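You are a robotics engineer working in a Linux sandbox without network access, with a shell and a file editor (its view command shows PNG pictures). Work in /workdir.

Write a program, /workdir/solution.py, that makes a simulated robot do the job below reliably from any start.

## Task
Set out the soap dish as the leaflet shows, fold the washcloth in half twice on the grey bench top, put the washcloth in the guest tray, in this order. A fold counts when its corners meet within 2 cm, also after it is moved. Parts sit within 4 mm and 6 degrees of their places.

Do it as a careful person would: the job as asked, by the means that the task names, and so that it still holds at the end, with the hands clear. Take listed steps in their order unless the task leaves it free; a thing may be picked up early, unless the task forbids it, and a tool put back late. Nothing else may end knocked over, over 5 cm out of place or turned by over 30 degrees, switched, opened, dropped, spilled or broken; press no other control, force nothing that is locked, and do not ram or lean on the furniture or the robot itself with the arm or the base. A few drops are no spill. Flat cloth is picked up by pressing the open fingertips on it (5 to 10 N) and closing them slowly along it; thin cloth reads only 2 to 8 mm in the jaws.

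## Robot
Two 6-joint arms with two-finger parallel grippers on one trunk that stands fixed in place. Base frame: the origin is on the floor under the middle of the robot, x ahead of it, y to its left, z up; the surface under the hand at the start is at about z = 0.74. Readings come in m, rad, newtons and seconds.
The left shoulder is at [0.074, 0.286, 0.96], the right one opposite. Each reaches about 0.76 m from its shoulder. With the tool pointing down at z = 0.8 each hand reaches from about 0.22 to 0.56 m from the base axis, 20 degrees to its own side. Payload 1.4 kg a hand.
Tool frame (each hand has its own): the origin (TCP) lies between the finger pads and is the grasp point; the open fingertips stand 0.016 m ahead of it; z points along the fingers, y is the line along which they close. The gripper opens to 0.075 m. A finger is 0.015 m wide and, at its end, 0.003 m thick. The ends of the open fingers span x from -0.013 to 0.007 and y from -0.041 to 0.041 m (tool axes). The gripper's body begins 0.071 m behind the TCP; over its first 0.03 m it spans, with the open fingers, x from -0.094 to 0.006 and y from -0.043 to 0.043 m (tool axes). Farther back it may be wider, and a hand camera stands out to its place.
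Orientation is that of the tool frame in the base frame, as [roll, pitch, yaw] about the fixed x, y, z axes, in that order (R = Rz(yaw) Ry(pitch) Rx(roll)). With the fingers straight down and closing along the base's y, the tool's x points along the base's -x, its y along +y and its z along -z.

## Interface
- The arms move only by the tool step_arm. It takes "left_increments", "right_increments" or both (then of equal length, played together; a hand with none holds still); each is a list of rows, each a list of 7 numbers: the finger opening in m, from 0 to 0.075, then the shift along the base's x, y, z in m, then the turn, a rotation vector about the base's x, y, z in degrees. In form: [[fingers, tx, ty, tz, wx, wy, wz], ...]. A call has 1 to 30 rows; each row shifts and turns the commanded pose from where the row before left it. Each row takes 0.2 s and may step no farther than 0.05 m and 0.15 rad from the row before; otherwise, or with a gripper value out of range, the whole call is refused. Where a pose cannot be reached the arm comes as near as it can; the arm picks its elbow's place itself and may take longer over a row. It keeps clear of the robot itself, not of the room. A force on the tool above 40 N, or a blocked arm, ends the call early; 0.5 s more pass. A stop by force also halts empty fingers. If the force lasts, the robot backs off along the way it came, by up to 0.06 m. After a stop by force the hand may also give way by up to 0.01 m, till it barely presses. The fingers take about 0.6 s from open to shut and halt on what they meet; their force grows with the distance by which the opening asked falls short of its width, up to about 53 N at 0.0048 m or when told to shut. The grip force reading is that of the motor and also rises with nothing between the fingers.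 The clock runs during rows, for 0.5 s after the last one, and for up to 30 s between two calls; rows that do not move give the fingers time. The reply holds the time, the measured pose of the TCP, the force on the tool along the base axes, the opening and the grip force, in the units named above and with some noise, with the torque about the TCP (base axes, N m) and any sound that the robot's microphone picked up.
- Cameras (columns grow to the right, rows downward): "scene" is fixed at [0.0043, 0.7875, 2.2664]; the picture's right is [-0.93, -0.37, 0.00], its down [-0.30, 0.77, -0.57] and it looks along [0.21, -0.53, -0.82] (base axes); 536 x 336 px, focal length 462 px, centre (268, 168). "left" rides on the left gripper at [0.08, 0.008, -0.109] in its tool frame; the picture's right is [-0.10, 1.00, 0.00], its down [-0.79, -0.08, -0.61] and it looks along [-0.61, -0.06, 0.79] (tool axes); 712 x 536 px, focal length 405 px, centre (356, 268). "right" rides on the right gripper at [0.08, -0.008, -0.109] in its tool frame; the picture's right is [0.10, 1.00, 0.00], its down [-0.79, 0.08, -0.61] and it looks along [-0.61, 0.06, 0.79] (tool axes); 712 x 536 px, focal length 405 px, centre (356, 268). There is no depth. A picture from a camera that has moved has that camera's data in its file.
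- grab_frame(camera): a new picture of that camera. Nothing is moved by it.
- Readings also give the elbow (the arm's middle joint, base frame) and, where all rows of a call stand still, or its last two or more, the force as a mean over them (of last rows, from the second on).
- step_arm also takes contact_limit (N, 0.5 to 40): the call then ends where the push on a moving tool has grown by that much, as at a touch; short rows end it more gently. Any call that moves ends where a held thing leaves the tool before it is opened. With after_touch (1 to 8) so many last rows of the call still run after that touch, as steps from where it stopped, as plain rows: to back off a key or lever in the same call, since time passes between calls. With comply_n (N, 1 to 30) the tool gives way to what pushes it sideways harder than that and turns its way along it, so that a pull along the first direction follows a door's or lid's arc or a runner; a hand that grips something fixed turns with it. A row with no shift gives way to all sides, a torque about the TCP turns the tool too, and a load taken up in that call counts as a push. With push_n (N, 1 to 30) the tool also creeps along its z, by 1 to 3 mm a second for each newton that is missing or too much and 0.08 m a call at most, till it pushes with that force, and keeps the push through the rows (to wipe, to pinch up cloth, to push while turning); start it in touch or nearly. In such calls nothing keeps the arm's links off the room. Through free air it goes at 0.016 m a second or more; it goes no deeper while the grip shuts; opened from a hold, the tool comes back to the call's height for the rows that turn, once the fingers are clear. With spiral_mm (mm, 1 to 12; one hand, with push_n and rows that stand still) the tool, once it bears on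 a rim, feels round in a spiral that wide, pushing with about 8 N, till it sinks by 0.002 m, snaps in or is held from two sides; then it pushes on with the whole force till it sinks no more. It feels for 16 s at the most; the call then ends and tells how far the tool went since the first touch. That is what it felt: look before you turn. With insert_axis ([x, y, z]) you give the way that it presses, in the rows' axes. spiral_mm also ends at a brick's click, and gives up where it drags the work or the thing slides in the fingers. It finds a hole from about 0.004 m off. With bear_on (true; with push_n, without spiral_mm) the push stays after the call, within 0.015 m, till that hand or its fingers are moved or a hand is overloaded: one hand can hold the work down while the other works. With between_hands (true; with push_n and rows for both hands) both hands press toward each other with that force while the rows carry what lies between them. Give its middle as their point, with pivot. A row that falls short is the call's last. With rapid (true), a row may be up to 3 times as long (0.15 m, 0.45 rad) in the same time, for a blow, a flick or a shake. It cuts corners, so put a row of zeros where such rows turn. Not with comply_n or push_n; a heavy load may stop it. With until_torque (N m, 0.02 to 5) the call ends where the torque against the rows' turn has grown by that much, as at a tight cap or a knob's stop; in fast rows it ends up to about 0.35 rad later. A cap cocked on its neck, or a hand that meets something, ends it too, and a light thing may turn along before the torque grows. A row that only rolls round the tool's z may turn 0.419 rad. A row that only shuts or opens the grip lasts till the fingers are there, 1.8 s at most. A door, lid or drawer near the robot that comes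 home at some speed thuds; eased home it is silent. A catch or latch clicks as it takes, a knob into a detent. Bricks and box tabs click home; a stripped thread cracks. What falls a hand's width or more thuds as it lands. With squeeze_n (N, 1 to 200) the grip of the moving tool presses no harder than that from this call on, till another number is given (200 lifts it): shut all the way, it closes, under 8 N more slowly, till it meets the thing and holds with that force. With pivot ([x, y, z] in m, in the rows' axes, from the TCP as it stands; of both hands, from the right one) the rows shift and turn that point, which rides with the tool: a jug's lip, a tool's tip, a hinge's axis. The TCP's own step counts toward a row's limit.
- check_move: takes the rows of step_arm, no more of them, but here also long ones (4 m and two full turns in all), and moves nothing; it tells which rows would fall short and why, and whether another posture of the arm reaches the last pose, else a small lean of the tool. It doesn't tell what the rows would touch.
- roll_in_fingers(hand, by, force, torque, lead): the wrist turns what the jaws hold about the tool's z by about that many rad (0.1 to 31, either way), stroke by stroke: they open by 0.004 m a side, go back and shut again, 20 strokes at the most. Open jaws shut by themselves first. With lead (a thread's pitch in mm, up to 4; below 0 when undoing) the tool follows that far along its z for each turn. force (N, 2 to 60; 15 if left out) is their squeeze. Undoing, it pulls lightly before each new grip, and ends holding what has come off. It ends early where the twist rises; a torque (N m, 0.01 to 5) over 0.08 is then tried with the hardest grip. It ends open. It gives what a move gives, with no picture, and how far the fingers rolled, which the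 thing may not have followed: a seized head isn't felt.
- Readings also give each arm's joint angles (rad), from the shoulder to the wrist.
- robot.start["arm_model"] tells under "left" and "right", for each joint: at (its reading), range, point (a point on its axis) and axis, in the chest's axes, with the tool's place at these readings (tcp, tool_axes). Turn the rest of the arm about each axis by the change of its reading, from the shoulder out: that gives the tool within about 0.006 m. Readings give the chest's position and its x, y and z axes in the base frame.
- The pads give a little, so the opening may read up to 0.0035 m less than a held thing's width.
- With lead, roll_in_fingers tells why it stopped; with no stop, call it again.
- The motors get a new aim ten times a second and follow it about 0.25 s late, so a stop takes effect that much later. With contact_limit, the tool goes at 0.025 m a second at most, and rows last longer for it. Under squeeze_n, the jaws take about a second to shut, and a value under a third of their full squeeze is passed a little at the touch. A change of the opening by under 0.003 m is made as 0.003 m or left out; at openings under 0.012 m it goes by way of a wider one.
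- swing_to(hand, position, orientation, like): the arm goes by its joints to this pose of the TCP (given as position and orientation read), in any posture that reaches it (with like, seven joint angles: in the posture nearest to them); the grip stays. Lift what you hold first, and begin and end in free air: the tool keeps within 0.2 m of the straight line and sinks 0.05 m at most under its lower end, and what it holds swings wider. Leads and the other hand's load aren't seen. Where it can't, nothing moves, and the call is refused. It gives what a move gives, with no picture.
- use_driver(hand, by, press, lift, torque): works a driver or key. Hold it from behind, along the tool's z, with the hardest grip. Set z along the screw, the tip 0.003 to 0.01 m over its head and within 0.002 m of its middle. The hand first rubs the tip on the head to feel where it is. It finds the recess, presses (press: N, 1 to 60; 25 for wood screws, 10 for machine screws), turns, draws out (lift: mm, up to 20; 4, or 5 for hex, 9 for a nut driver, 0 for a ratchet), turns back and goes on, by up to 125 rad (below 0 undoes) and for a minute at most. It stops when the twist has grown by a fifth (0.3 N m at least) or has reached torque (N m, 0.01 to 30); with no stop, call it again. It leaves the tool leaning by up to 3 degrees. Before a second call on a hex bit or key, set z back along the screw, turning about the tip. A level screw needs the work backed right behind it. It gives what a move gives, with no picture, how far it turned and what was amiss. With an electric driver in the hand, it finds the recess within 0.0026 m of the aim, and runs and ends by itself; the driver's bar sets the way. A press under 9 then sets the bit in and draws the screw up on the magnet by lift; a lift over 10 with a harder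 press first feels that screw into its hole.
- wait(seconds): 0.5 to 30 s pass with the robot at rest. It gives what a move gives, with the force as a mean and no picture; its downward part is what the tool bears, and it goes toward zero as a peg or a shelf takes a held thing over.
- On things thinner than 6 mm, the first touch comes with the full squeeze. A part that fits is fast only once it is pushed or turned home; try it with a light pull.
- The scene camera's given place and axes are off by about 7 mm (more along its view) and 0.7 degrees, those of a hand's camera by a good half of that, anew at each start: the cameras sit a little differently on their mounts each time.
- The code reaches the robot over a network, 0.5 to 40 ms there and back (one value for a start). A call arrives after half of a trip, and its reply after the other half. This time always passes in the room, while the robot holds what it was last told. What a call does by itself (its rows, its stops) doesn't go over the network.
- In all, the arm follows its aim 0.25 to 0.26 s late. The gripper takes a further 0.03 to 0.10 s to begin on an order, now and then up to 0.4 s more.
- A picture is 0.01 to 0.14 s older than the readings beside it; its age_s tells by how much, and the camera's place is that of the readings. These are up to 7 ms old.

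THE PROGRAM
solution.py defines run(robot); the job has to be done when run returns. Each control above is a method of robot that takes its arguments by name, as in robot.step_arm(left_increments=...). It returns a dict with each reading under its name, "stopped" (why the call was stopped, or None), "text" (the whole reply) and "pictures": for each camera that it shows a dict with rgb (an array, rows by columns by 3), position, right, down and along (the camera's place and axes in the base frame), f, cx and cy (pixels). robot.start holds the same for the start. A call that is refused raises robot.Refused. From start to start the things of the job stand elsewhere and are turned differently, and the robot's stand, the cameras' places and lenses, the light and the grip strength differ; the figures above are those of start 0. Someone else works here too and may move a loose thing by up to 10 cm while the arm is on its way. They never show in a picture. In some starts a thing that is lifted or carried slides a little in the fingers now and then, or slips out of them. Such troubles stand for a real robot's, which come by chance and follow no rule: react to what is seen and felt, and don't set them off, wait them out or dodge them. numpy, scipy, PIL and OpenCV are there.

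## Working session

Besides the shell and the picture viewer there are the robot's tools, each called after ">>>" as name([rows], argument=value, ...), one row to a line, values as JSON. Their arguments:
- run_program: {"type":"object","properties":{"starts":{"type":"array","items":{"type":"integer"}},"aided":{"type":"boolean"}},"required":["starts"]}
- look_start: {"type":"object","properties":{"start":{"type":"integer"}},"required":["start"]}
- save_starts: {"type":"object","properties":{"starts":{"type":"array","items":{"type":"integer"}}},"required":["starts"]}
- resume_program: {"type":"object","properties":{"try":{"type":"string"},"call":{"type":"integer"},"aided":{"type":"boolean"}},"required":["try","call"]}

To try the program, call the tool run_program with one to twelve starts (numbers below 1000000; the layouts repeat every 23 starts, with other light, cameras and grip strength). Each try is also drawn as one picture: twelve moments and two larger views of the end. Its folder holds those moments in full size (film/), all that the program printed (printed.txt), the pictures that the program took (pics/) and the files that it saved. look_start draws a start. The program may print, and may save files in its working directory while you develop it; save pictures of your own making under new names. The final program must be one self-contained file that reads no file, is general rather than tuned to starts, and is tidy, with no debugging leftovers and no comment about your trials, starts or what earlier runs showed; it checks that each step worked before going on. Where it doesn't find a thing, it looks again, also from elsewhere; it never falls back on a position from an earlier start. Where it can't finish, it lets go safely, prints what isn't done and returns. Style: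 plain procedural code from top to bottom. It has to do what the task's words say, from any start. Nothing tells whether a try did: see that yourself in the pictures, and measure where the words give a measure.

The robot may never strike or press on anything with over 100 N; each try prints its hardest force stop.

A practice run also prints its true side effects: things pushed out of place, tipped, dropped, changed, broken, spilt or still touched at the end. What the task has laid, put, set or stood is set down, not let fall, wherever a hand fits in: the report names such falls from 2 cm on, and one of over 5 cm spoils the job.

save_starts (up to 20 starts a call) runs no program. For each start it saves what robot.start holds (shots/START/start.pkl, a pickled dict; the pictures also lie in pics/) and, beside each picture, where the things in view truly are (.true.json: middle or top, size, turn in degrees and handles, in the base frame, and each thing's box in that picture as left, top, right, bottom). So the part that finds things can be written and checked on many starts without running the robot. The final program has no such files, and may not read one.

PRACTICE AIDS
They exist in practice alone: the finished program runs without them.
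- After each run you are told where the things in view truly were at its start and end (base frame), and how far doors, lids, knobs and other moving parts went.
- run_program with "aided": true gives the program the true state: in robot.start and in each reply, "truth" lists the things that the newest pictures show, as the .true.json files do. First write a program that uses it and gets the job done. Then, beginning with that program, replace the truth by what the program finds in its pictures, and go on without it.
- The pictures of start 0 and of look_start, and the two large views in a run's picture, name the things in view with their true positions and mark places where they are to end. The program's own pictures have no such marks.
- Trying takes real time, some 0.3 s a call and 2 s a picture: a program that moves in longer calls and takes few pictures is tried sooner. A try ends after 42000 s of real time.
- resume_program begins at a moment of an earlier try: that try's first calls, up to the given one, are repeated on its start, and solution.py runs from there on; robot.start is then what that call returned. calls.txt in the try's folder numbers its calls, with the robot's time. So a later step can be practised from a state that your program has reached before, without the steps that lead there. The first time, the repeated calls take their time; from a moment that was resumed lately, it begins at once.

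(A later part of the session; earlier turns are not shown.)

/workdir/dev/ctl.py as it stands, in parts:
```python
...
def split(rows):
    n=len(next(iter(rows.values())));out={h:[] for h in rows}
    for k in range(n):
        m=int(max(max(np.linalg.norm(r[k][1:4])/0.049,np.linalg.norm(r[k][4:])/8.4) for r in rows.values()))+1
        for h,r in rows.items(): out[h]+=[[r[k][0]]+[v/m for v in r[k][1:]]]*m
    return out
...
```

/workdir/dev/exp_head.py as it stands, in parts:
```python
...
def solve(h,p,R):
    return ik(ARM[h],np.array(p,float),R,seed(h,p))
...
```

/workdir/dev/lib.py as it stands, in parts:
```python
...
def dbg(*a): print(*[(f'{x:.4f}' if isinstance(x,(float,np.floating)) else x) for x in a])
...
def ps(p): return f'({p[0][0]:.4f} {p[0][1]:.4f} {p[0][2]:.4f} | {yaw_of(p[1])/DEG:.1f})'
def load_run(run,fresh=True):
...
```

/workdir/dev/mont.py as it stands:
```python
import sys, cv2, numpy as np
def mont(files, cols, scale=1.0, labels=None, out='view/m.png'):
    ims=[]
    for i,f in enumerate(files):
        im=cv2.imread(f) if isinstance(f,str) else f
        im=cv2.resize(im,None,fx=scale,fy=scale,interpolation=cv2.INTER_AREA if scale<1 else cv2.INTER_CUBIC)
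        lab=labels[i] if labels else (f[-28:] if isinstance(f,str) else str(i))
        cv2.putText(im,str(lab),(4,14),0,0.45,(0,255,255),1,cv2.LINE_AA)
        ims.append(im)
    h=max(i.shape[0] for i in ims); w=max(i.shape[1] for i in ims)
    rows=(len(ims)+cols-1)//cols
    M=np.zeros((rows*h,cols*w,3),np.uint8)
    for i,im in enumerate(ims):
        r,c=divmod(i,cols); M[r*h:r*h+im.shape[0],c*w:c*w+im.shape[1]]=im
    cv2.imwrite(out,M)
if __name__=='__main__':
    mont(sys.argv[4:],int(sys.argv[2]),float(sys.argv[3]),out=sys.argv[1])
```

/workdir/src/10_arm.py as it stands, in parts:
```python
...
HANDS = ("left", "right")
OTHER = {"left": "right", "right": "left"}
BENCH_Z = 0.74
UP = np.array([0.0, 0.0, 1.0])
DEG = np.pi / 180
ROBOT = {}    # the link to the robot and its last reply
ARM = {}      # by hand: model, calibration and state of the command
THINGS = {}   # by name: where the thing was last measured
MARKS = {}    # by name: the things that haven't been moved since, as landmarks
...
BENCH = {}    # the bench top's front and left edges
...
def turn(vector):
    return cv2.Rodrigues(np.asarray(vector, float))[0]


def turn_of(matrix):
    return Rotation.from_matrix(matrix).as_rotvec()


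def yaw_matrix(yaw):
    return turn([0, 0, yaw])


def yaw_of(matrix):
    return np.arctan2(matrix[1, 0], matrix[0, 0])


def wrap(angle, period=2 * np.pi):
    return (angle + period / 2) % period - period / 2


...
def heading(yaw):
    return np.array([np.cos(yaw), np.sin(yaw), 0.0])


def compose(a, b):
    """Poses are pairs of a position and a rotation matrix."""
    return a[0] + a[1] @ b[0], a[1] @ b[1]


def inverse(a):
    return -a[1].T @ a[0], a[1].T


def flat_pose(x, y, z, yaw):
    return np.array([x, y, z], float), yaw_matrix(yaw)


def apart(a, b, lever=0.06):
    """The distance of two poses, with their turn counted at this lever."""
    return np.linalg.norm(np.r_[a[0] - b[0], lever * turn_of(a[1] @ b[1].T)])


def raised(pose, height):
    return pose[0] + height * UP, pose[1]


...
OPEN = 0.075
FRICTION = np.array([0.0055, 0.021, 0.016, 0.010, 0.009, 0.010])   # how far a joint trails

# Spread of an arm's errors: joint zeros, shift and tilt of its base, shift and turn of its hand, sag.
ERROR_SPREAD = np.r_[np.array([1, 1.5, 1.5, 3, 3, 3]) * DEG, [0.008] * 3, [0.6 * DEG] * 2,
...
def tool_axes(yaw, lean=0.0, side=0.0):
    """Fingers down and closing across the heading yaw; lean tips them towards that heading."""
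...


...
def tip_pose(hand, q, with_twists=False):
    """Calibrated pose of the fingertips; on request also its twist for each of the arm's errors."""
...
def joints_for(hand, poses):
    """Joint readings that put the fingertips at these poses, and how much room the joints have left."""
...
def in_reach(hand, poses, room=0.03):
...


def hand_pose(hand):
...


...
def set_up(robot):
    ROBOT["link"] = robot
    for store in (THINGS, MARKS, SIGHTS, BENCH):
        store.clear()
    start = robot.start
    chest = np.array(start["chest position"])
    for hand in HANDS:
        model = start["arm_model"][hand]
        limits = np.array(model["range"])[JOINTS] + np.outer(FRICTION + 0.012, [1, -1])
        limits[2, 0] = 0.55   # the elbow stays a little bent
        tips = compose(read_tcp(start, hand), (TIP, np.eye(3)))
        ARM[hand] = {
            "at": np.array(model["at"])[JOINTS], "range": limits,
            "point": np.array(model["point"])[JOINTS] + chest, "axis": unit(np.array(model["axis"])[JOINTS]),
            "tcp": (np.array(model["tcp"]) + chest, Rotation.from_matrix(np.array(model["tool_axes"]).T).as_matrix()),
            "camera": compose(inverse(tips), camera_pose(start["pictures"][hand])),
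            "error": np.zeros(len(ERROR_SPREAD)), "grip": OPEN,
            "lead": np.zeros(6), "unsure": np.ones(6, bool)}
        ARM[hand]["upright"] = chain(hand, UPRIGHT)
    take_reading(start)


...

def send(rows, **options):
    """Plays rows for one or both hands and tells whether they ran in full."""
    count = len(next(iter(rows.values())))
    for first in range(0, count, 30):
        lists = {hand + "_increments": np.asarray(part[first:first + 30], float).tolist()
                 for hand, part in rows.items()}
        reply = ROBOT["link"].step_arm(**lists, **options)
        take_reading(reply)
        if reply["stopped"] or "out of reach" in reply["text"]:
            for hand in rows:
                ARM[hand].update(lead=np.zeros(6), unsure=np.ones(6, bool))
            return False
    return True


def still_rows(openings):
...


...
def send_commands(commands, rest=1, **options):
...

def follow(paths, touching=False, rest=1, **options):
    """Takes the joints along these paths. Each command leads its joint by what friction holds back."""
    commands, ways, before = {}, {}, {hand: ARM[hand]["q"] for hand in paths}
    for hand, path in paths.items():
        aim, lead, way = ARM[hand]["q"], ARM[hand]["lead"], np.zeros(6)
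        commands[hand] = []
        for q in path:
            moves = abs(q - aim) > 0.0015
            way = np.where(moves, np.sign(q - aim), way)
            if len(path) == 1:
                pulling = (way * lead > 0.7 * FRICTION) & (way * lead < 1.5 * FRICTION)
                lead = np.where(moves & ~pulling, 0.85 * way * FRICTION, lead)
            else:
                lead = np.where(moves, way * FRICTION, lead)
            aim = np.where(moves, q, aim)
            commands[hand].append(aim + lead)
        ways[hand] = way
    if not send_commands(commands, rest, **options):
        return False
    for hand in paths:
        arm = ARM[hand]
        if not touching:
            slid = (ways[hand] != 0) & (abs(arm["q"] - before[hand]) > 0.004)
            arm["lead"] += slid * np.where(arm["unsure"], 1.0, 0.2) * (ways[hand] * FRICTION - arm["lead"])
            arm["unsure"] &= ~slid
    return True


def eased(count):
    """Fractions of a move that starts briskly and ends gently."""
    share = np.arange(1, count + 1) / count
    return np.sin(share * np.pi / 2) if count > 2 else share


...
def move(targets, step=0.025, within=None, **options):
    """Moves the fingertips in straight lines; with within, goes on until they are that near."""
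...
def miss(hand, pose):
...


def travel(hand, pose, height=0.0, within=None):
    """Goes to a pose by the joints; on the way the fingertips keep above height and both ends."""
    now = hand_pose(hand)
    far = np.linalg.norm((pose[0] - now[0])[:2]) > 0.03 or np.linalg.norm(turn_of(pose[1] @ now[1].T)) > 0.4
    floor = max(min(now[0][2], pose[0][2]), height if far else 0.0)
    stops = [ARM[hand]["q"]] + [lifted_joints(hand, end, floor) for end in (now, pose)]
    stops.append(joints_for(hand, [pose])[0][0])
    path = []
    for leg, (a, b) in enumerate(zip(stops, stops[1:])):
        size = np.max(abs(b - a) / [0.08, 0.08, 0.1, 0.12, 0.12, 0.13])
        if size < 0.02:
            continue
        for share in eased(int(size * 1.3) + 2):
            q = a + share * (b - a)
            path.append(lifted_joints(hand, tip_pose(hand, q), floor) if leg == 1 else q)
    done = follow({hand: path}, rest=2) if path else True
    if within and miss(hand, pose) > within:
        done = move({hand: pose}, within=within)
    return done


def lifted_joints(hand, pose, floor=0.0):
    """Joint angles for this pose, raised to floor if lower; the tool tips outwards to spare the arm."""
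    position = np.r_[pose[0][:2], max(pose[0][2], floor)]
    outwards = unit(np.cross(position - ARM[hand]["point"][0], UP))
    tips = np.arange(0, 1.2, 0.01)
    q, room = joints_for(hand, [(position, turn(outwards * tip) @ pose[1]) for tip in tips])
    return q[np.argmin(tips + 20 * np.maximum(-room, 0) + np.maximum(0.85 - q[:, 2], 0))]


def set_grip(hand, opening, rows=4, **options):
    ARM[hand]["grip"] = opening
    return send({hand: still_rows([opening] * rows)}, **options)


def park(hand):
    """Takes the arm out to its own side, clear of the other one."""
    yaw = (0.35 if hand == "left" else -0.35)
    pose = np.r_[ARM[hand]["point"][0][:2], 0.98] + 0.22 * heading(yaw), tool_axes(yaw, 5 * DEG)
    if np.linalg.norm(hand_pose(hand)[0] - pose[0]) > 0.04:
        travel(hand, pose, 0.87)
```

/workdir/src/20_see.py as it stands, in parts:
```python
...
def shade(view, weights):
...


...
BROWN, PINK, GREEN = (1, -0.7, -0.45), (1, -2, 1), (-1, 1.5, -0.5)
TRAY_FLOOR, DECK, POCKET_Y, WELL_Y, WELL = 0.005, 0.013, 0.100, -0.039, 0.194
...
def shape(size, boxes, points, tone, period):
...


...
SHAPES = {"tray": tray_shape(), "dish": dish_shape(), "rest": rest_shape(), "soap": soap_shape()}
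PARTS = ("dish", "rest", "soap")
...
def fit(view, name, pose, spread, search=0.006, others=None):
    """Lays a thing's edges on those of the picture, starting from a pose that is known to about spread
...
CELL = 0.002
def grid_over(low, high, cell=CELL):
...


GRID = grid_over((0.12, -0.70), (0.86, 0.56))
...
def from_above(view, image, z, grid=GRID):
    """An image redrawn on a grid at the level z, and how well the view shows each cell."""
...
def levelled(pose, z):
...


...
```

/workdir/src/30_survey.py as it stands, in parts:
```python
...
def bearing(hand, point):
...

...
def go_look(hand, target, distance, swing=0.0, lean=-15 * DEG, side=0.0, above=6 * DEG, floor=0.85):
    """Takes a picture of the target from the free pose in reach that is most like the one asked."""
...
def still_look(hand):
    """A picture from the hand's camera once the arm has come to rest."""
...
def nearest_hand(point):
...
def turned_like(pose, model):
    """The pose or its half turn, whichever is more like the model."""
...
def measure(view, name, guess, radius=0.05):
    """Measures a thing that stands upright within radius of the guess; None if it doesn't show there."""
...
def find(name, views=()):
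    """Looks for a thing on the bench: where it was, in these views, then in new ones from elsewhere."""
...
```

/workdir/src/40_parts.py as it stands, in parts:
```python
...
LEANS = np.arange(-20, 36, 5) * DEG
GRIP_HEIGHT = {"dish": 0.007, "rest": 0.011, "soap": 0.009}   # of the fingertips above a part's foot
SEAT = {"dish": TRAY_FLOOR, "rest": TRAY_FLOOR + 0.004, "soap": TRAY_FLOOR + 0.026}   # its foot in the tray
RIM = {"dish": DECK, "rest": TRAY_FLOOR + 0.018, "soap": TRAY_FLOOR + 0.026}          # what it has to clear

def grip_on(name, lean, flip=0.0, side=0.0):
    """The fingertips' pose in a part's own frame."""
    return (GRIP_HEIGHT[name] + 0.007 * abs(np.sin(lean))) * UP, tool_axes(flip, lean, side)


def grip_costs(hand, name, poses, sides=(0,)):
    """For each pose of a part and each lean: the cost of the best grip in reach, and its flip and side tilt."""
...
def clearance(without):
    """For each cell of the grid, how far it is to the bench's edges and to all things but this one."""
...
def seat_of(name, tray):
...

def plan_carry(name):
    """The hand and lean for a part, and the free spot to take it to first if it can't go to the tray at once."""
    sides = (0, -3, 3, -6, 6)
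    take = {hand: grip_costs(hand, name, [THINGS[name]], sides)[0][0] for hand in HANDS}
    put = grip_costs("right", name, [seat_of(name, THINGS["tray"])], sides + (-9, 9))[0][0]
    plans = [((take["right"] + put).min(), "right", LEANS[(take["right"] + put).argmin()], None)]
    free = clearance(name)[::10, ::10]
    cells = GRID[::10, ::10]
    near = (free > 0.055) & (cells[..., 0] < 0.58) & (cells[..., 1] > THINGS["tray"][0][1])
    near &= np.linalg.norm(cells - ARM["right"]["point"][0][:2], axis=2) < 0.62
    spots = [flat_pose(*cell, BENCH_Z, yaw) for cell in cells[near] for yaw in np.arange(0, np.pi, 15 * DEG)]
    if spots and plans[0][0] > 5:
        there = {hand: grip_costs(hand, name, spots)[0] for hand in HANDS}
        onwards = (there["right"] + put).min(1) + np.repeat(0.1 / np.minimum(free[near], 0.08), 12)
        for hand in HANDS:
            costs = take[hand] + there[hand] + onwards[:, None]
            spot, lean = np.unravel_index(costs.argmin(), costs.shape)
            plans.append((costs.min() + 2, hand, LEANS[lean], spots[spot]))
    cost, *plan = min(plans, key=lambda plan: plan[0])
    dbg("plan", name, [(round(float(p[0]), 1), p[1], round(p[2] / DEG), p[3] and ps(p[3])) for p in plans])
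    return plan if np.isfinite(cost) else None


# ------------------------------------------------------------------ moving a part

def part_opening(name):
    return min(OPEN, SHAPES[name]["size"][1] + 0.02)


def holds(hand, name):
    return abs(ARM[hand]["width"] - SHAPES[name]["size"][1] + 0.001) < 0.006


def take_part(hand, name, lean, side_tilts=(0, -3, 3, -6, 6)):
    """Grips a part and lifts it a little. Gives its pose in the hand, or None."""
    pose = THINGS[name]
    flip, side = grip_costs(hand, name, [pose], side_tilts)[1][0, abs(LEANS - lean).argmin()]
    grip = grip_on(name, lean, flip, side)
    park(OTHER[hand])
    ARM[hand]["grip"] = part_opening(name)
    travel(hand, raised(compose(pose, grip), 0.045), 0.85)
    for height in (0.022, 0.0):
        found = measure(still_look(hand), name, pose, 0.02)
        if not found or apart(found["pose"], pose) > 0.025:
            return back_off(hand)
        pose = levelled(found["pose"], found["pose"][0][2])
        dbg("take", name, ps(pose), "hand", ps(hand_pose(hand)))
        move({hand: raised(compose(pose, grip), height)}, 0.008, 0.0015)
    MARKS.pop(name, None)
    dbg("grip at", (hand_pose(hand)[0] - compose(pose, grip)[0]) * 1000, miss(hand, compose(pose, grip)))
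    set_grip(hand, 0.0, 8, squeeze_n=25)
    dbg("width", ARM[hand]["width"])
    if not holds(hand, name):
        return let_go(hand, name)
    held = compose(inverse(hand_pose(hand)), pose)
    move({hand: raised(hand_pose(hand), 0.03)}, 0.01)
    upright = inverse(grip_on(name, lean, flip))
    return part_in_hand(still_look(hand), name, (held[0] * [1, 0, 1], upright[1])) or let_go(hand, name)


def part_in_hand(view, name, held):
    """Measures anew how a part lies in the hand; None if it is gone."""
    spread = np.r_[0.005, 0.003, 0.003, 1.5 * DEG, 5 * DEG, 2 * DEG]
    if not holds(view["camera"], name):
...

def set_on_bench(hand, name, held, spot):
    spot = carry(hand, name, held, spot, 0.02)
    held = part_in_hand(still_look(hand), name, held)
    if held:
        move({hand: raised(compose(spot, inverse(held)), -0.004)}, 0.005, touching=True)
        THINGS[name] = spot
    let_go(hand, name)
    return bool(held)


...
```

```bash
cd /workdir; python3 - <<'EOF'
p='src/10_arm.py'; s=open(p).read()
s=s.replace("""# how far a joint trails
""","""# how far a joint trails
STIFFNESS = np.array([80.0, 80.0, 80.0, 10.0, 10.0, 10.0])         # of the joints, in N m/rad
""")
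s=s.replace(""""grip": OPEN,
            "lead": np.zeros(6), "unsure": np.ones(6, bool)}
""",""""grip": OPEN}
        forget_lead(hand)
""")
s=s.replace('''def send(rows, **options):''','''def forget_lead(hand):
    """After a stop the command stands about at the reading, until the joints show how they trail it."""
    ARM[hand].update(lead=np.zeros(6), bias=np.zeros(6), unsure=np.ones(6, bool))


def send(rows, **options):''')
s=s.replace("""                ARM[hand].update(lead=np.zeros(6), unsure=np.ones(6, bool))
""","""                forget_lead(hand)
""")
old=s[s.index("def follow("):s.index("def eased")]
new='''def follow(paths, touching=False, push=0.0, rest=1, **options):
    """Takes the joints along these paths. Each command leads its joint by what friction holds back,
    and by as much more as presses the fingertips down with the force push."""
    commands, ways, biases, before = {}, {}, {}, {hand: ARM[hand]["q"] for hand in paths}
    for hand, path in paths.items():
        aim, lead, way = ARM[hand]["q"], ARM[hand]["lead"] - ARM[hand]["bias"], np.zeros(6)
        biases[hand] = -push * tip_pose(hand, path[-1], True)[1][2, :6] / STIFFNESS
        commands[hand] = []
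        for q in path:
            moves = abs(q - aim) > 0.0015
            way = np.where(moves, np.sign(q - aim), way)
            if len(path) == 1:
                pulling = (way * lead > 0.7 * FRICTION) & (way * lead < 1.5 * FRICTION)
                lead = np.where(moves & ~pulling, 0.85 * way * FRICTION, lead)
            else:
                lead = np.where(moves, way * FRICTION, lead)
            aim = np.where(moves, q, aim)
            commands[hand].append(aim + lead + biases[hand])
        ways[hand] = way
    if not send_commands(commands, rest, **options):
        return False
    for hand in paths:
        arm = ARM[hand]
        arm["bias"] = biases[hand]
        if not touching and not push:
            slid = (ways[hand] != 0) & (abs(arm["q"] - before[hand]) > 0.004)
            arm["lead"] += slid * np.where(arm["unsure"], 1.0, 0.2) * (ways[hand] * FRICTION - arm["lead"])
            arm["unsure"] &= ~slid
    return True


'''
s=s.replace(old,new)
old=s[s.index("def travel("):s.index("def lifted_joints")]
new='''def nudge(hand, point, shift, yaw=0.0):
    """Shifts a point that rides with the hand by a little, and turns it, with the wrist, which sticks least."""
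    pose, twists = tip_pose(hand, ARM[hand]["q"], True)
    speeds = twists[:3, 3:6] + np.cross(twists[3:, 3:6].T, point - pose[0]).T
    change = np.linalg.solve(np.r_[speeds[:2], twists[5:, 3:6]], np.r_[shift[:2], yaw])
    return follow({hand: [np.clip(ARM[hand]["q"] + np.r_[0, 0, 0, change], *ARM[hand]["range"].T)]})


def press(hands, force):
    """Lowers the fingertips onto what is just beneath them, and presses with this force."""
    for _ in range(5):
        before = {hand: hand_pose(hand) for hand in hands}
        follow({hand: joints_for(hand, [raised(before[hand], -0.001)])[0] for hand in hands}, push=force, rest=0)
        if all(before[hand][0][2] - hand_pose(hand)[0][2] < 0.0015 for hand in hands):
            break


def travel(hand, pose, height=0.0):
    """Goes to a pose by the joints; on the way the fingertips keep above height and both ends."""
    for _ in range(3):
        now, width = hand_pose(hand), ARM[hand]["width"]
        far = np.linalg.norm((pose[0] - now[0])[:2]) > 0.03 or np.linalg.norm(turn_of(pose[1] @ now[1].T)) > 0.4
        floor = max(min(now[0][2], pose[0][2]), height if far else 0.0)
        stops = [ARM[hand]["q"]] + [lifted_joints(hand, end, floor) for end in (now, pose)]
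        stops.append(joints_for(hand, [pose])[0][0])
        path = []
        for leg, (a, b) in enumerate(zip(stops, stops[1:])):
            size = np.max(abs(b - a) / [0.08, 0.08, 0.1, 0.12, 0.12, 0.13])
            for share in eased(int(size * 1.3) + 2) if size > 0.02 else ():
                q = a + share * (b - a)
                path.append(lifted_joints(hand, tip_pose(hand, q), floor) if leg == 1 else q)
        if not path or follow({hand: path}, rest=2):
            return True
        if ARM[hand]["grip"] == 0 and ARM[hand]["width"] < 0.7 * width:
            break   # what it held is gone
    return False


'''
s=s.replace(old,new)
old=s[s.index("def set_grip"):s.index("def park")]
new='''def set_grip(hand, opening, rows=4, **options):
    ARM[hand]["grip"] = opening
    return any(send({hand: still_rows([opening] * rows)}, **options) for _ in range(3))


def back_off(hand, height=0.05):
    move({hand: tip_pose(hand, lifted_joints(hand, raised(hand_pose(hand), height)))}, 0.012)


'''
s=s.replace(old,new)
open(p,'w').write(s)

p='src/40_parts.py'; s=open(p).read()
s=s[:s.index("# ------------------------------------------------------------------ moving a part")]
s=s.replace('''def grip_on(name, lean, flip=0.0, side=0.0):
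    """The fingertips' pose in a part's own frame."""
    return (GRIP_HEIGHT[name] + 0.007 * abs(np.sin(lean))) * UP, tool_axes(flip, lean, side)
''','''def grip_on(name, lean, flip=0.0, side=0.0, height=0.0):
    """The fingertips' pose in a part's own frame."""
    return (max(height, GRIP_HEIGHT[name]) + 0.007 * abs(np.sin(lean))) * UP, tool_axes(flip, lean, side)
''')
s=s.replace("    sides = (0, -3, 3, -6, 6)\n","").replace("[THINGS[name]], sides)","[THINGS[name]], SIDES)").replace("sides + (-9, 9)","SIDES + (-9, 9)")
s=s.replace("GRIP_HEIGHT = {","SIDES = (0, -3, 3, -6, 6)   # sideways tilts that a grip may have, in degrees\nGRIP_HEIGHT = {",1)
s=s.replace("if spots and plans[0][0] > 5:","if spots and plans[0][0] > 5 and not at_seat(name):")
s=s.replace('''def plan_carry''','''def at_seat(name):
    return np.linalg.norm(THINGS[name][0] - seat_of(name, THINGS["tray"])[0]) < 0.02


def plan_carry''')
s+='''# ------------------------------------------------------------------ moving a part

def holds(hand, name):
    return abs(ARM[hand]["width"] - SHAPES[name]["size"][1] + 0.001) < 0.006


def take_part(hand, name, lean):
    """Grips a part and lifts it a little. Gives its pose in the hand, or None."""
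    pose, again = THINGS[name], at_seat(name)
    flip, side = grip_costs(hand, name, [pose], SIDES + (-9, 9))[1][0, abs(LEANS - lean).argmin()]
    height = RIM[name] + 0.003 + BENCH_Z - pose[0][2] if again else 0.0
    grip = grip_on(name, lean, flip, side, height)
    park(OTHER[hand])
    ARM[hand]["grip"] = OPEN if again else min(OPEN, SHAPES[name]["size"][1] + 0.02)
    travel(hand, raised(compose(pose, grip), 0.045), 0.85)
    for above in (0.022, 0.0):
        found = measure(still_look(hand), name, pose, 0.02)
        if found and apart(found["pose"], pose) < 0.025:
            pose = levelled(found["pose"], found["pose"][0][2])
        elif not again:
            return back_off(hand)
        dbg("take", name, ps(pose), "hand", ps(hand_pose(hand)))
        move({hand: raised(compose(pose, grip), above)}, 0.008, 0.0015)
    MARKS.pop(name, None)
    dbg("grip at", (hand_pose(hand)[0] - compose(pose, grip)[0]) * 1000, miss(hand, compose(pose, grip)))
    set_grip(hand, 0.0, 8, squeeze_n=25)
    dbg("width", ARM[hand]["width"])
    if not holds(hand, name):
        return let_go(hand)
    held = compose(inverse(hand_pose(hand)), pose)
    move({hand: raised(hand_pose(hand), 0.03)}, 0.01)
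    upright = inverse(grip_on(name, lean, flip))
    return part_in_hand(still_look(hand), name, (held[0] * [1, 0, 1], upright[1])) or let_go(hand)


def part_in_hand(view, name, held, thorough=True):
    """Measures anew how a part lies in the hand; None if it is gone."""
    spread = np.r_[0.005, 0.003, 0.003, 1.5 * DEG, 5 * DEG, 2 * DEG]
    if not holds(view["camera"], name):
        return None
    for shift, pitch in ((0, 0), (-0.01, 0), (0.01, 0), (0, -0.2), (0, 0.2))[:5 if thorough else 1]:
        start = compose(compose(view["hand"], held), (shift * X, turn(pitch * Y)))
        found = fit(view, name, start, spread, 0.005)
        dbg("held", name, found and (round(float(found["share"]), 2), found["count"], compose(inverse(compose(view["hand"], held)), found["pose"])[0] * 1000, turn_of((view["hand"][1] @ held[1]).T @ found["pose"][1]) / DEG))
        if found and found["share"] > 0.5:
            return compose(inverse(view["hand"]), found["pose"])
    return held


def let_go(hand):
    set_grip(hand, OPEN, 4)
    back_off(hand)


def hand_for(hand, goal, held):
    """The fingertips' pose that puts the held part at the goal, tipped sideways if it is out of reach otherwise."""
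    for side in (0, -2, 2, -4, 4, -6, 6, -9, 9):
        tipped = goal[0] + 0.029 * abs(side) * DEG * UP, goal[1] @ turn(side * DEG * X)
        pose = compose(tipped, inverse(held))
        if in_reach(hand, [pose, raised(pose, 0.02)], 0.005):
            return pose
    return None


def carry(hand, held, goal, height):
    """Takes the held part to this height over the goal, turned the way that is in reach. Gives that goal."""
    def ease(end):
        pose = compose(end, inverse(held))
        facing = abs(wrap(yaw_of(pose[1]) + np.pi - bearing(hand, end[0]))) < 2.1
        return joints_for(hand, [pose])[1][0] + (hand_for(hand, end, held) is not None) + facing

    goal = max(goal, compose(goal, flat_pose(0, 0, 0, np.pi)), key=ease)
    travel(hand, raised(hand_for(hand, goal, held) or compose(goal, inverse(held)), height), 0.84)
    return goal


def set_on_bench(hand, name, held, spot):
    """Sets the held part down at a spot, or beside it if something has come to lie there."""
    for _ in range(4):
        spot = carry(hand, held, spot, 0.025)
        held = part_in_hand(still_look(hand), name, held)
        if not held:
            break
        THINGS[name] = spot
        move({hand: raised(compose(spot, inverse(held)), -0.005)}, 0.005, touching=True)
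        dbg("set on bench", compose(hand_pose(hand), held)[0][2] - BENCH_Z)
        if compose(hand_pose(hand), held)[0][2] < BENCH_Z + 0.008:
            break
        BENCH["taken"] |= np.linalg.norm(GRID - spot[0][:2], axis=2) < 0.04
        cells = GRID[clearance(name) > 0.055]
        spot = np.r_[min(cells, key=lambda cell: np.linalg.norm(cell - spot[0][:2] + [0.02, 0])), BENCH_Z], spot[1]
    let_go(hand)


def draw_nearer(name):
    """Slides a part that is out of reach towards the nearest arm, with the fingertips pressed on its top."""
    hand, (position, axes) = nearest_hand(THINGS[name][0]), THINGS[name]
    yaw, size = bearing(hand, position), SHAPES[name]["size"]
    spot = position - 0.25 * size[0] * axes[:, 0] * (axes[:, 0] @ heading(yaw))
    spot[2] += 0.004 if name == "dish" else size[2]
    lean = next((lean for lean in np.arange(15, 45, 3) * DEG
                 if in_reach(hand, [(spot + 0.03 * UP, tool_axes(yaw, lean))], 0.15)), 45 * DEG)
    park(OTHER[hand])
    pose = spot + 0.007 * np.sin(lean) * UP, tool_axes(yaw, lean)
    ARM[hand]["grip"] = OPEN
    travel(hand, raised(pose, 0.045), 0.85)
    found = measure(still_look(hand), name, THINGS[name], 0.02)
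    if not found:
        return back_off(hand)
    pose = pose[0] + found["pose"][0] - position, pose[1]
    set_grip(hand, 0.016, 4)
    move({hand: raised(pose, 0.008)}, 0.01, 0.002)
    move({hand: pose}, 0.005, touching=True)
    press([hand], 5)
    free = clearance(name)

    def room(way):
        cells = ((position - np.outer([0.04, 0.08], heading(way)))[:, :2] - GRID[0, 0]) // CELL
        return min(*free[tuple(cells.astype(int).T)], 0.045) - 0.015 * abs(way - yaw)

    way = max(yaw + np.arange(-50, 51, 10) * DEG, key=room)
    dbg("draw", name, hand, lean / DEG, (way - yaw) / DEG, ps(hand_pose(hand)), pose[0])
    move({hand: (hand_pose(hand)[0] - 0.07 * heading(way), pose[1])}, 0.005, push=5)
    dbg("drawn", ps(hand_pose(hand)))
    move({hand: (hand_pose(hand)[0] - 0.02 * pose[1][:, 2] + 0.04 * UP, pose[1])}, 0.01)
    set_grip(hand, OPEN, 3)
    MARKS.pop(name, None)
    THINGS[name] = position - 0.06 * heading(way), axes


# ------------------------------------------------------------------ seating a part

SUNK = {"dish": 0.0045, "rest": 0.008, "soap": 0.004}   # a held part that is no higher over its seat is in it


def around(name, tray):
    """The tray and the parts that come before this one, in their places."""
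    return {"tray": tray} | {part: seat_of(part, tray) for part in PARTS[:PARTS.index(name)]}


def tray_in_view(view, name, part, tray, first):
    """The tray's pose as a picture of a part at its seat shows it; once the dish is in, it is the measure."""
    others = around(name, tray) | {name: part}
    spread = np.r_[0.003, 0.003, 0.002, 0.5 * DEG, 0.5 * DEG, 0.7 * DEG] * (2.0 if first else 0.5)
    seen = None
    if first or name == "dish":
        found = fit(view, "tray", tray, spread, 0.01 if first else 0.0025, without(others, "tray"))
        dbg("tray in view", found and (round(float(found["share"]), 2), found["count"], compose(inverse(tray), found["pose"])[0] * 1000, turn_of(tray[1].T @ found["pose"][1]) / DEG))
        if found and found["share"] > 0.45 and found["count"] > 40:
            seen = tray = found["pose"]
    if name != "dish":
        others = without(around(name, tray), "dish") | {name: part}
        found = fit(view, "dish", seat_of("dish", tray), spread, 0.007 if first else 0.003, others)
        dbg("dish in view", found and (round(float(found["share"]), 2), found["count"], compose(inverse(seat_of("dish", tray)), found["pose"])[0] * 1000, turn_of(tray[1].T @ found["pose"][1]) / DEG))
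        if found and found["share"] > 0.6 and found["count"] > 22:
            seen = compose(found["pose"], inverse(flat_pose(0, POCKET_Y, SEAT["dish"], 0)))
    return seen


def without(things, name):
    return {other: pose for other, pose in things.items() if other != name}


def look_at_seat(hand, name, job, first=False):
    """Measures the held part and its seat in one picture, and notes in job how they lie to each other."""
    view = still_look(hand)
    job["held"] = part_in_hand(view, name, job["held"], first)
    if not job["held"]:
        return False
    part = compose(view["hand"], job["held"])
    seen = tray_in_view(view, name, part, job["tray"], first)
    job["tray"] = seen or job["tray"]
    goal = turned_like(seat_of(name, job["tray"]), part)
    shift, yaw = goal[0] - part[0], wrap(yaw_of(goal[1]) - yaw_of(part[1]))
    job.update(goal=goal, part=part, shift=shift, yaw=yaw, above=-shift[2], astray=np.linalg.norm([*shift[:2], 0.04 * yaw]))
    dbg("off", name, compose(inverse(goal), part)[0] * 1000, turn_of(goal[1].T @ part[1]) / DEG)
    return bool(seen) or not first


def hover(hand, name, job, height):
    pose = hand_for(hand, job["goal"], job["held"]) or compose(job["goal"], inverse(job["held"]))
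    move({hand: raised(pose, RIM[name] - SEAT[name] + height)}, 0.008, 0.0012)
    return look_at_seat(hand, name, job)


def line_up_and_lower(hand, name, job):
    """One attempt to bring the held part from over its seat into it; False if the part is lost."""
    if not hover(hand, name, job, 0.004):
        return False
    for _ in range(4):
        if job["astray"] < 0.0009:
            break
        if job["astray"] > 0.005:
            hover(hand, name, job, 0.004)
        else:
            nudge(hand, job["part"][0], job["shift"], job["yaw"])
            look_at_seat(hand, name, job)
        if not job["held"]:
            return False
    depth = job["above"] - (0.001 if name == "rest" else -0.001)
    move({hand: raised(hand_pose(hand), -depth)}, 0.003, touching=True)
    dbg("lowered")
    if look_at_seat(hand, name, job) and job["above"] > SUNK[name] and name != "soap":
        send({hand: still_rows([0.0] * 5)}, push_n=8, spiral_mm=4, insert_axis=[0, 0, -1])
        dbg("spiral", ROBOT["reply"]["stopped"], [l[:300] for l in ROBOT["reply"]["text"].split("\\n") if not l.startswith(("left_", "right_", "chest", "time_s", "right joints"))])
        forget_lead(hand)
        look_at_seat(hand, name, job)
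    return bool(job["held"])


def set_in_tray(hand, name, held):
    """Takes the held part to its seat, lines it up in pictures that show both, lowers it and lets go."""
    job = {"held": held}
    for last in (False, True):
        job["tray"] = THINGS["tray"]
        carry(hand, job["held"], seat_of(name, job["tray"]), RIM[name] - SEAT[name] + 0.035)
        if look_at_seat(hand, name, job, True) or not job["held"] or last:
            break
        back_off(hand)
        find_tray_with(OTHER[hand])
    if job["held"] and hover(hand, name, job, 0.014):
        for _ in range(4):
            if not line_up_and_lower(hand, name, job):
                break
            if job["above"] < SUNK[name] and (name == "dish" or job["astray"] < 0.0018):
                break
    let_go(hand)
    if job["held"]:
        THINGS[name] = job["goal"]
        note_tray(job["tray"])
    return bool(job["held"])


def note_tray(pose):
    """The tray slides easily; once it has, it is a new landmark."""
    if apart(pose, THINGS["tray"], 0.1) > 0.005:
        MARKS.pop("tray", None)
        THINGS["tray"] = levelled(pose, BENCH_Z)


def find_tray_with(hand):
    """Looks for the tray near its last place, with the hand that holds nothing."""
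    guess = THINGS["tray"]
    for distance in (0.42, 0.36):
        found = measure(go_look(hand, guess[0], distance, lean=-20 * DEG, floor=0.88), "tray", guess, 0.14)
        if found:
            guess = found["pose"]
    note_tray(guess)
    park(hand)


def is_seated(name):
    """Looks whether a part sits in its place, from a second side if in doubt."""
    for swing in (0, 40 * DEG, -40 * DEG):
        goal = seat_of(name, THINGS["tray"])
        view = go_look("right", goal[0], 0.2, swing, -20 * DEG, above=10 * DEG, floor=0.83)
        tray = view and tray_in_view(view, name, goal, THINGS["tray"], True)
        if not tray:
            continue
        goal = seat_of(name, tray)
        loose = 1.0 if name == "dish" else 0.12
        found = fit(view, name, goal, np.r_[0.004, 0.004, 0.004 * loose, 4 * DEG * loose, 4 * DEG * loose, 4 * DEG],
                    0.007, around(name, tray))
        if not found:
            continue
        shift, axes = compose(inverse(goal), found["pose"])
        dbg("seated", name, found["share"], found["count"], shift * 1000, turn_of(axes) / DEG)
        share, distance = {"dish": (0.7, 0.005), "rest": (0.16, 0.006), "soap": (0.35, 0.003)}[name]
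        if (found["share"] > share and np.linalg.norm(shift) < distance
                and np.linalg.norm(turn_of(axes)[:2]) < 2.2 * DEG and abs(yaw_of(axes)) < 4 * DEG):
            return True
    return False


def set_out(name):
    """Brings a part to its place in the tray, by way of a nearer spot if need be."""
    for _ in range(9):
        plan = plan_carry(name)
        if plan:
            hand, lean, spot = plan
            held = take_part(hand, name, lean)
            if held and spot:
                set_on_bench(hand, name, held, spot)
                if take_stock(name):
                    continue
            elif held and set_in_tray(hand, name, held):
                if is_seated(name):
                    return True
                continue
        else:
            draw_nearer(name)
        if not find(name):
            break
    return False
'''
s=s.replace("""                set_on_bench(hand, name, held, spot)
                if take_stock(name):
                    continue
""","""                if set_on_bench(hand, name, held, spot):
                    continue
""").replace("""BENCH_Z], spot[1]
    let_go(hand)
""","""BENCH_Z], spot[1]
    let_go(hand)
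    return bool(held)
""")
open(p,'w').write(s)
EOF
cat > src/50_cloth.py <<'EOF'


# ------------------------------------------------------------------ seeing the cloth

SIDE = 0.272    # of the cloth when it lies flat
FINE = 0.001    # cell of its outline


def cloth_region(views, middle, level=BENCH_Z + 0.002, span=0.3):
    """The outline of the green patch near middle that all the views agree on, as points on its level."""
    grid = grid_over(middle[:2] - span, middle[:2] + span, FINE)
    green, seen = np.ones(grid.shape[:2], bool), np.zeros(grid.shape[:2], bool)
    for view in views:
        tone, shown = from_above(view, cv2.blur(shade(view, GREEN), (3, 3)), level, grid)
        green &= (tone > 0.27) | (shown == 0)
        seen |= shown > 0
    mask = cv2.morphologyEx((green & seen).astype(np.uint8), cv2.MORPH_CLOSE, np.ones((3, 3)))
    mask = cv2.morphologyEx(mask, cv2.MORPH_OPEN, np.ones((3, 3)))
    outline = max(cv2.findContours(mask, cv2.RETR_EXTERNAL, cv2.CHAIN_APPROX_NONE)[0], key=cv2.contourArea, default=None)
    if outline is None or cv2.contourArea(outline) * FINE ** 2 < 0.004:
        return None
    columns, rows = outline[:, 0].T
    return {"outline": grid[rows, columns], "area": cv2.contourArea(outline) * FINE ** 2,
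            "sure": cv2.erode(seen.astype(np.uint8), np.ones((7, 7)))[rows, columns] > 0}


def box_of(region, yaw=0.0):
    """The rectangle that follows an outline, with its x axis near yaw: pose, size and the outline's corners."""
    points = region["outline"]
    angle = cv2.minAreaRect((points * 1000).astype(np.float32))[2] * DEG
    axes = yaw_matrix(yaw + wrap(angle - yaw, np.pi / 2))[:2, :2]
    local = points @ axes
    low, high = local.min(0), local.max(0)
    lines = {}
    for axis in (0, 1):
        inner = abs(local[:, 1 - axis] - (low + high)[1 - axis] / 2) < 0.4 * (high - low)[1 - axis]
        for end, edge in ((-1, low), (1, high)):
            side = local[inner & region["sure"] & (abs(local[:, axis] - edge[axis]) < 0.3 * (high - low)[axis])]
            lines[axis, end] = (np.polyfit(side[:, 1 - axis], side[:, axis], 1) if len(side) > 20
                                else np.array([0.0, edge[axis]]))
    corners = []
    for sx, sy in ((-1, -1), (1, -1), (1, 1), (-1, 1)):
        (a, b), (c, d) = lines[0, sx], lines[1, sy]
        corners.append(axes @ np.linalg.solve([[1, -a], [-c, 1]], [b, d]))
    corners = np.c_[corners, np.full(4, BENCH_Z)]
    along, across = corners[1] + corners[2] - corners[0] - corners[3], corners[2] + corners[3] - corners[0] - corners[1]
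    both = along + np.cross(across, UP)
    return {"pose": (corners.mean(0), yaw_matrix(np.arctan2(both[1], both[0]))), "corners": corners,
            "size": np.linalg.norm([along, across], axis=1) / 2,
            "gaps": np.linalg.norm(points - corners[:, None, :2], axis=2).min(1),
            "stray": np.percentile([abs(cv2.pointPolygonTest(corners[:, :2].astype(np.float32), tuple(p), True))
                                    for p in points[region["sure"]][::3].tolist()], 98)}


def look_at_cloth(middle, distance=0.36):
    """Pictures of the cloth from both hands, with the fingers shut and out of the way."""
    views = []
    for hand in HANDS:
        ARM[hand]["grip"] = 0.0
        views.append(go_look(hand, np.r_[middle[:2], BENCH_Z], distance, lean=-25 * DEG, above=6 * DEG))
    return [view for view in views if view]
EOF
cd dev; cat > c3.py <<'EOF'
from lib import *
ims=[]
for run in ('012_start0','013_start14'):
    V=load_run(run); H=[v for v in V if v['camera']!='scene']
    for vs in (H[:2],H[-2:]):
        t=[v for v in V if v['camera']=='scene' and v['n']>=vs[-1]['n']-8][0]['truth']['washcloth'] if vs[0] is not H[0] else V[0]['truth']['washcloth']
        if vs[0] is not H[0]: t=V[-1]['truth']['washcloth']
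        oc=np.array(t['own_corners']); mid=np.array(t['centre'])
        r=cloth_region(vs,mid); b=box_of(r)
        print(run,r['area'],b['size'],b['gaps'],b['stray'],'\n',b['corners'][:,:2].round(3).tolist(),'\n',oc[[2,1,0,3],:2].tolist())
        grid=grid_over(mid[:2]-0.22,mid[:2]+0.22,0.001)
        for v in vs:
            im,sh=from_above(v,v['rgb'],BENCH_Z+0.002,grid); im=(im[...,::-1]*(sh>0)[...,None]).copy()
            for p,su in zip(r['outline'],r['sure']):
                i,j=((p-grid[0,0])*1000).round().astype(int)
                if 0<=i<440 and 0<=j<440: im[i,j]=(0,255,255) if su else (255,0,0)
            for p in oc: cv2.circle(im,tuple(((p[:2]-grid[0,0])*1000).round().astype(int)[::-1].tolist()),2,(0,0,255),-1)
            ims.append(im[::-1,::-1].copy())
mont(ims,4,0.8,None,'/workdir/view/m.png')
EOF
python3 c3.py
```

```text
012_start0 0.0326295 [0.2118 0.1605] [0.0134 0.0207 0.0234 0.0127] 0.020062034126460716 
 [[0.269, 0.02], [0.506, -0.116], [0.501, 0.053], [0.386, 0.152]] 
 [[0.267, 0.005], [0.488, -0.087], [0.441, 0.012], [0.412, 0.153]]
012_start0 0.075847 [0.2766 0.274 ] [0.0042 0.0044 0.003  0.0057] 0.006914917159191567 
 [[0.285, -0.072], [0.557, -0.077], [0.552, 0.199], [0.271, 0.2]] 
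 [[0.267, -0.069], [0.542, -0.076], [0.538, 0.201], [0.268, 0.198]]
013_start14 0.0275 [0.1385 0.1982] [0.0156 0.0081 0.0008 0.0073] 0.03409852394520218 
 [[0.468, -0.128], [0.529, -0.039], [0.451, 0.135], [0.32, 0.025]] 
 [[0.325, 0.009], [0.522, -0.101], [0.461, -0.001], [0.47, 0.132]]
013_start14 0.073165 [0.2557 0.2721] [0.0026 0.0111 0.0006 0.0082] 0.06155785293454547 
 [[0.309, -0.066], [0.55, -0.115], [0.547, 0.176], [0.28, 0.187]] 
 [[0.312, -0.082], [0.559, -0.105], [0.57, 0.171], [0.294, 0.179]]
```

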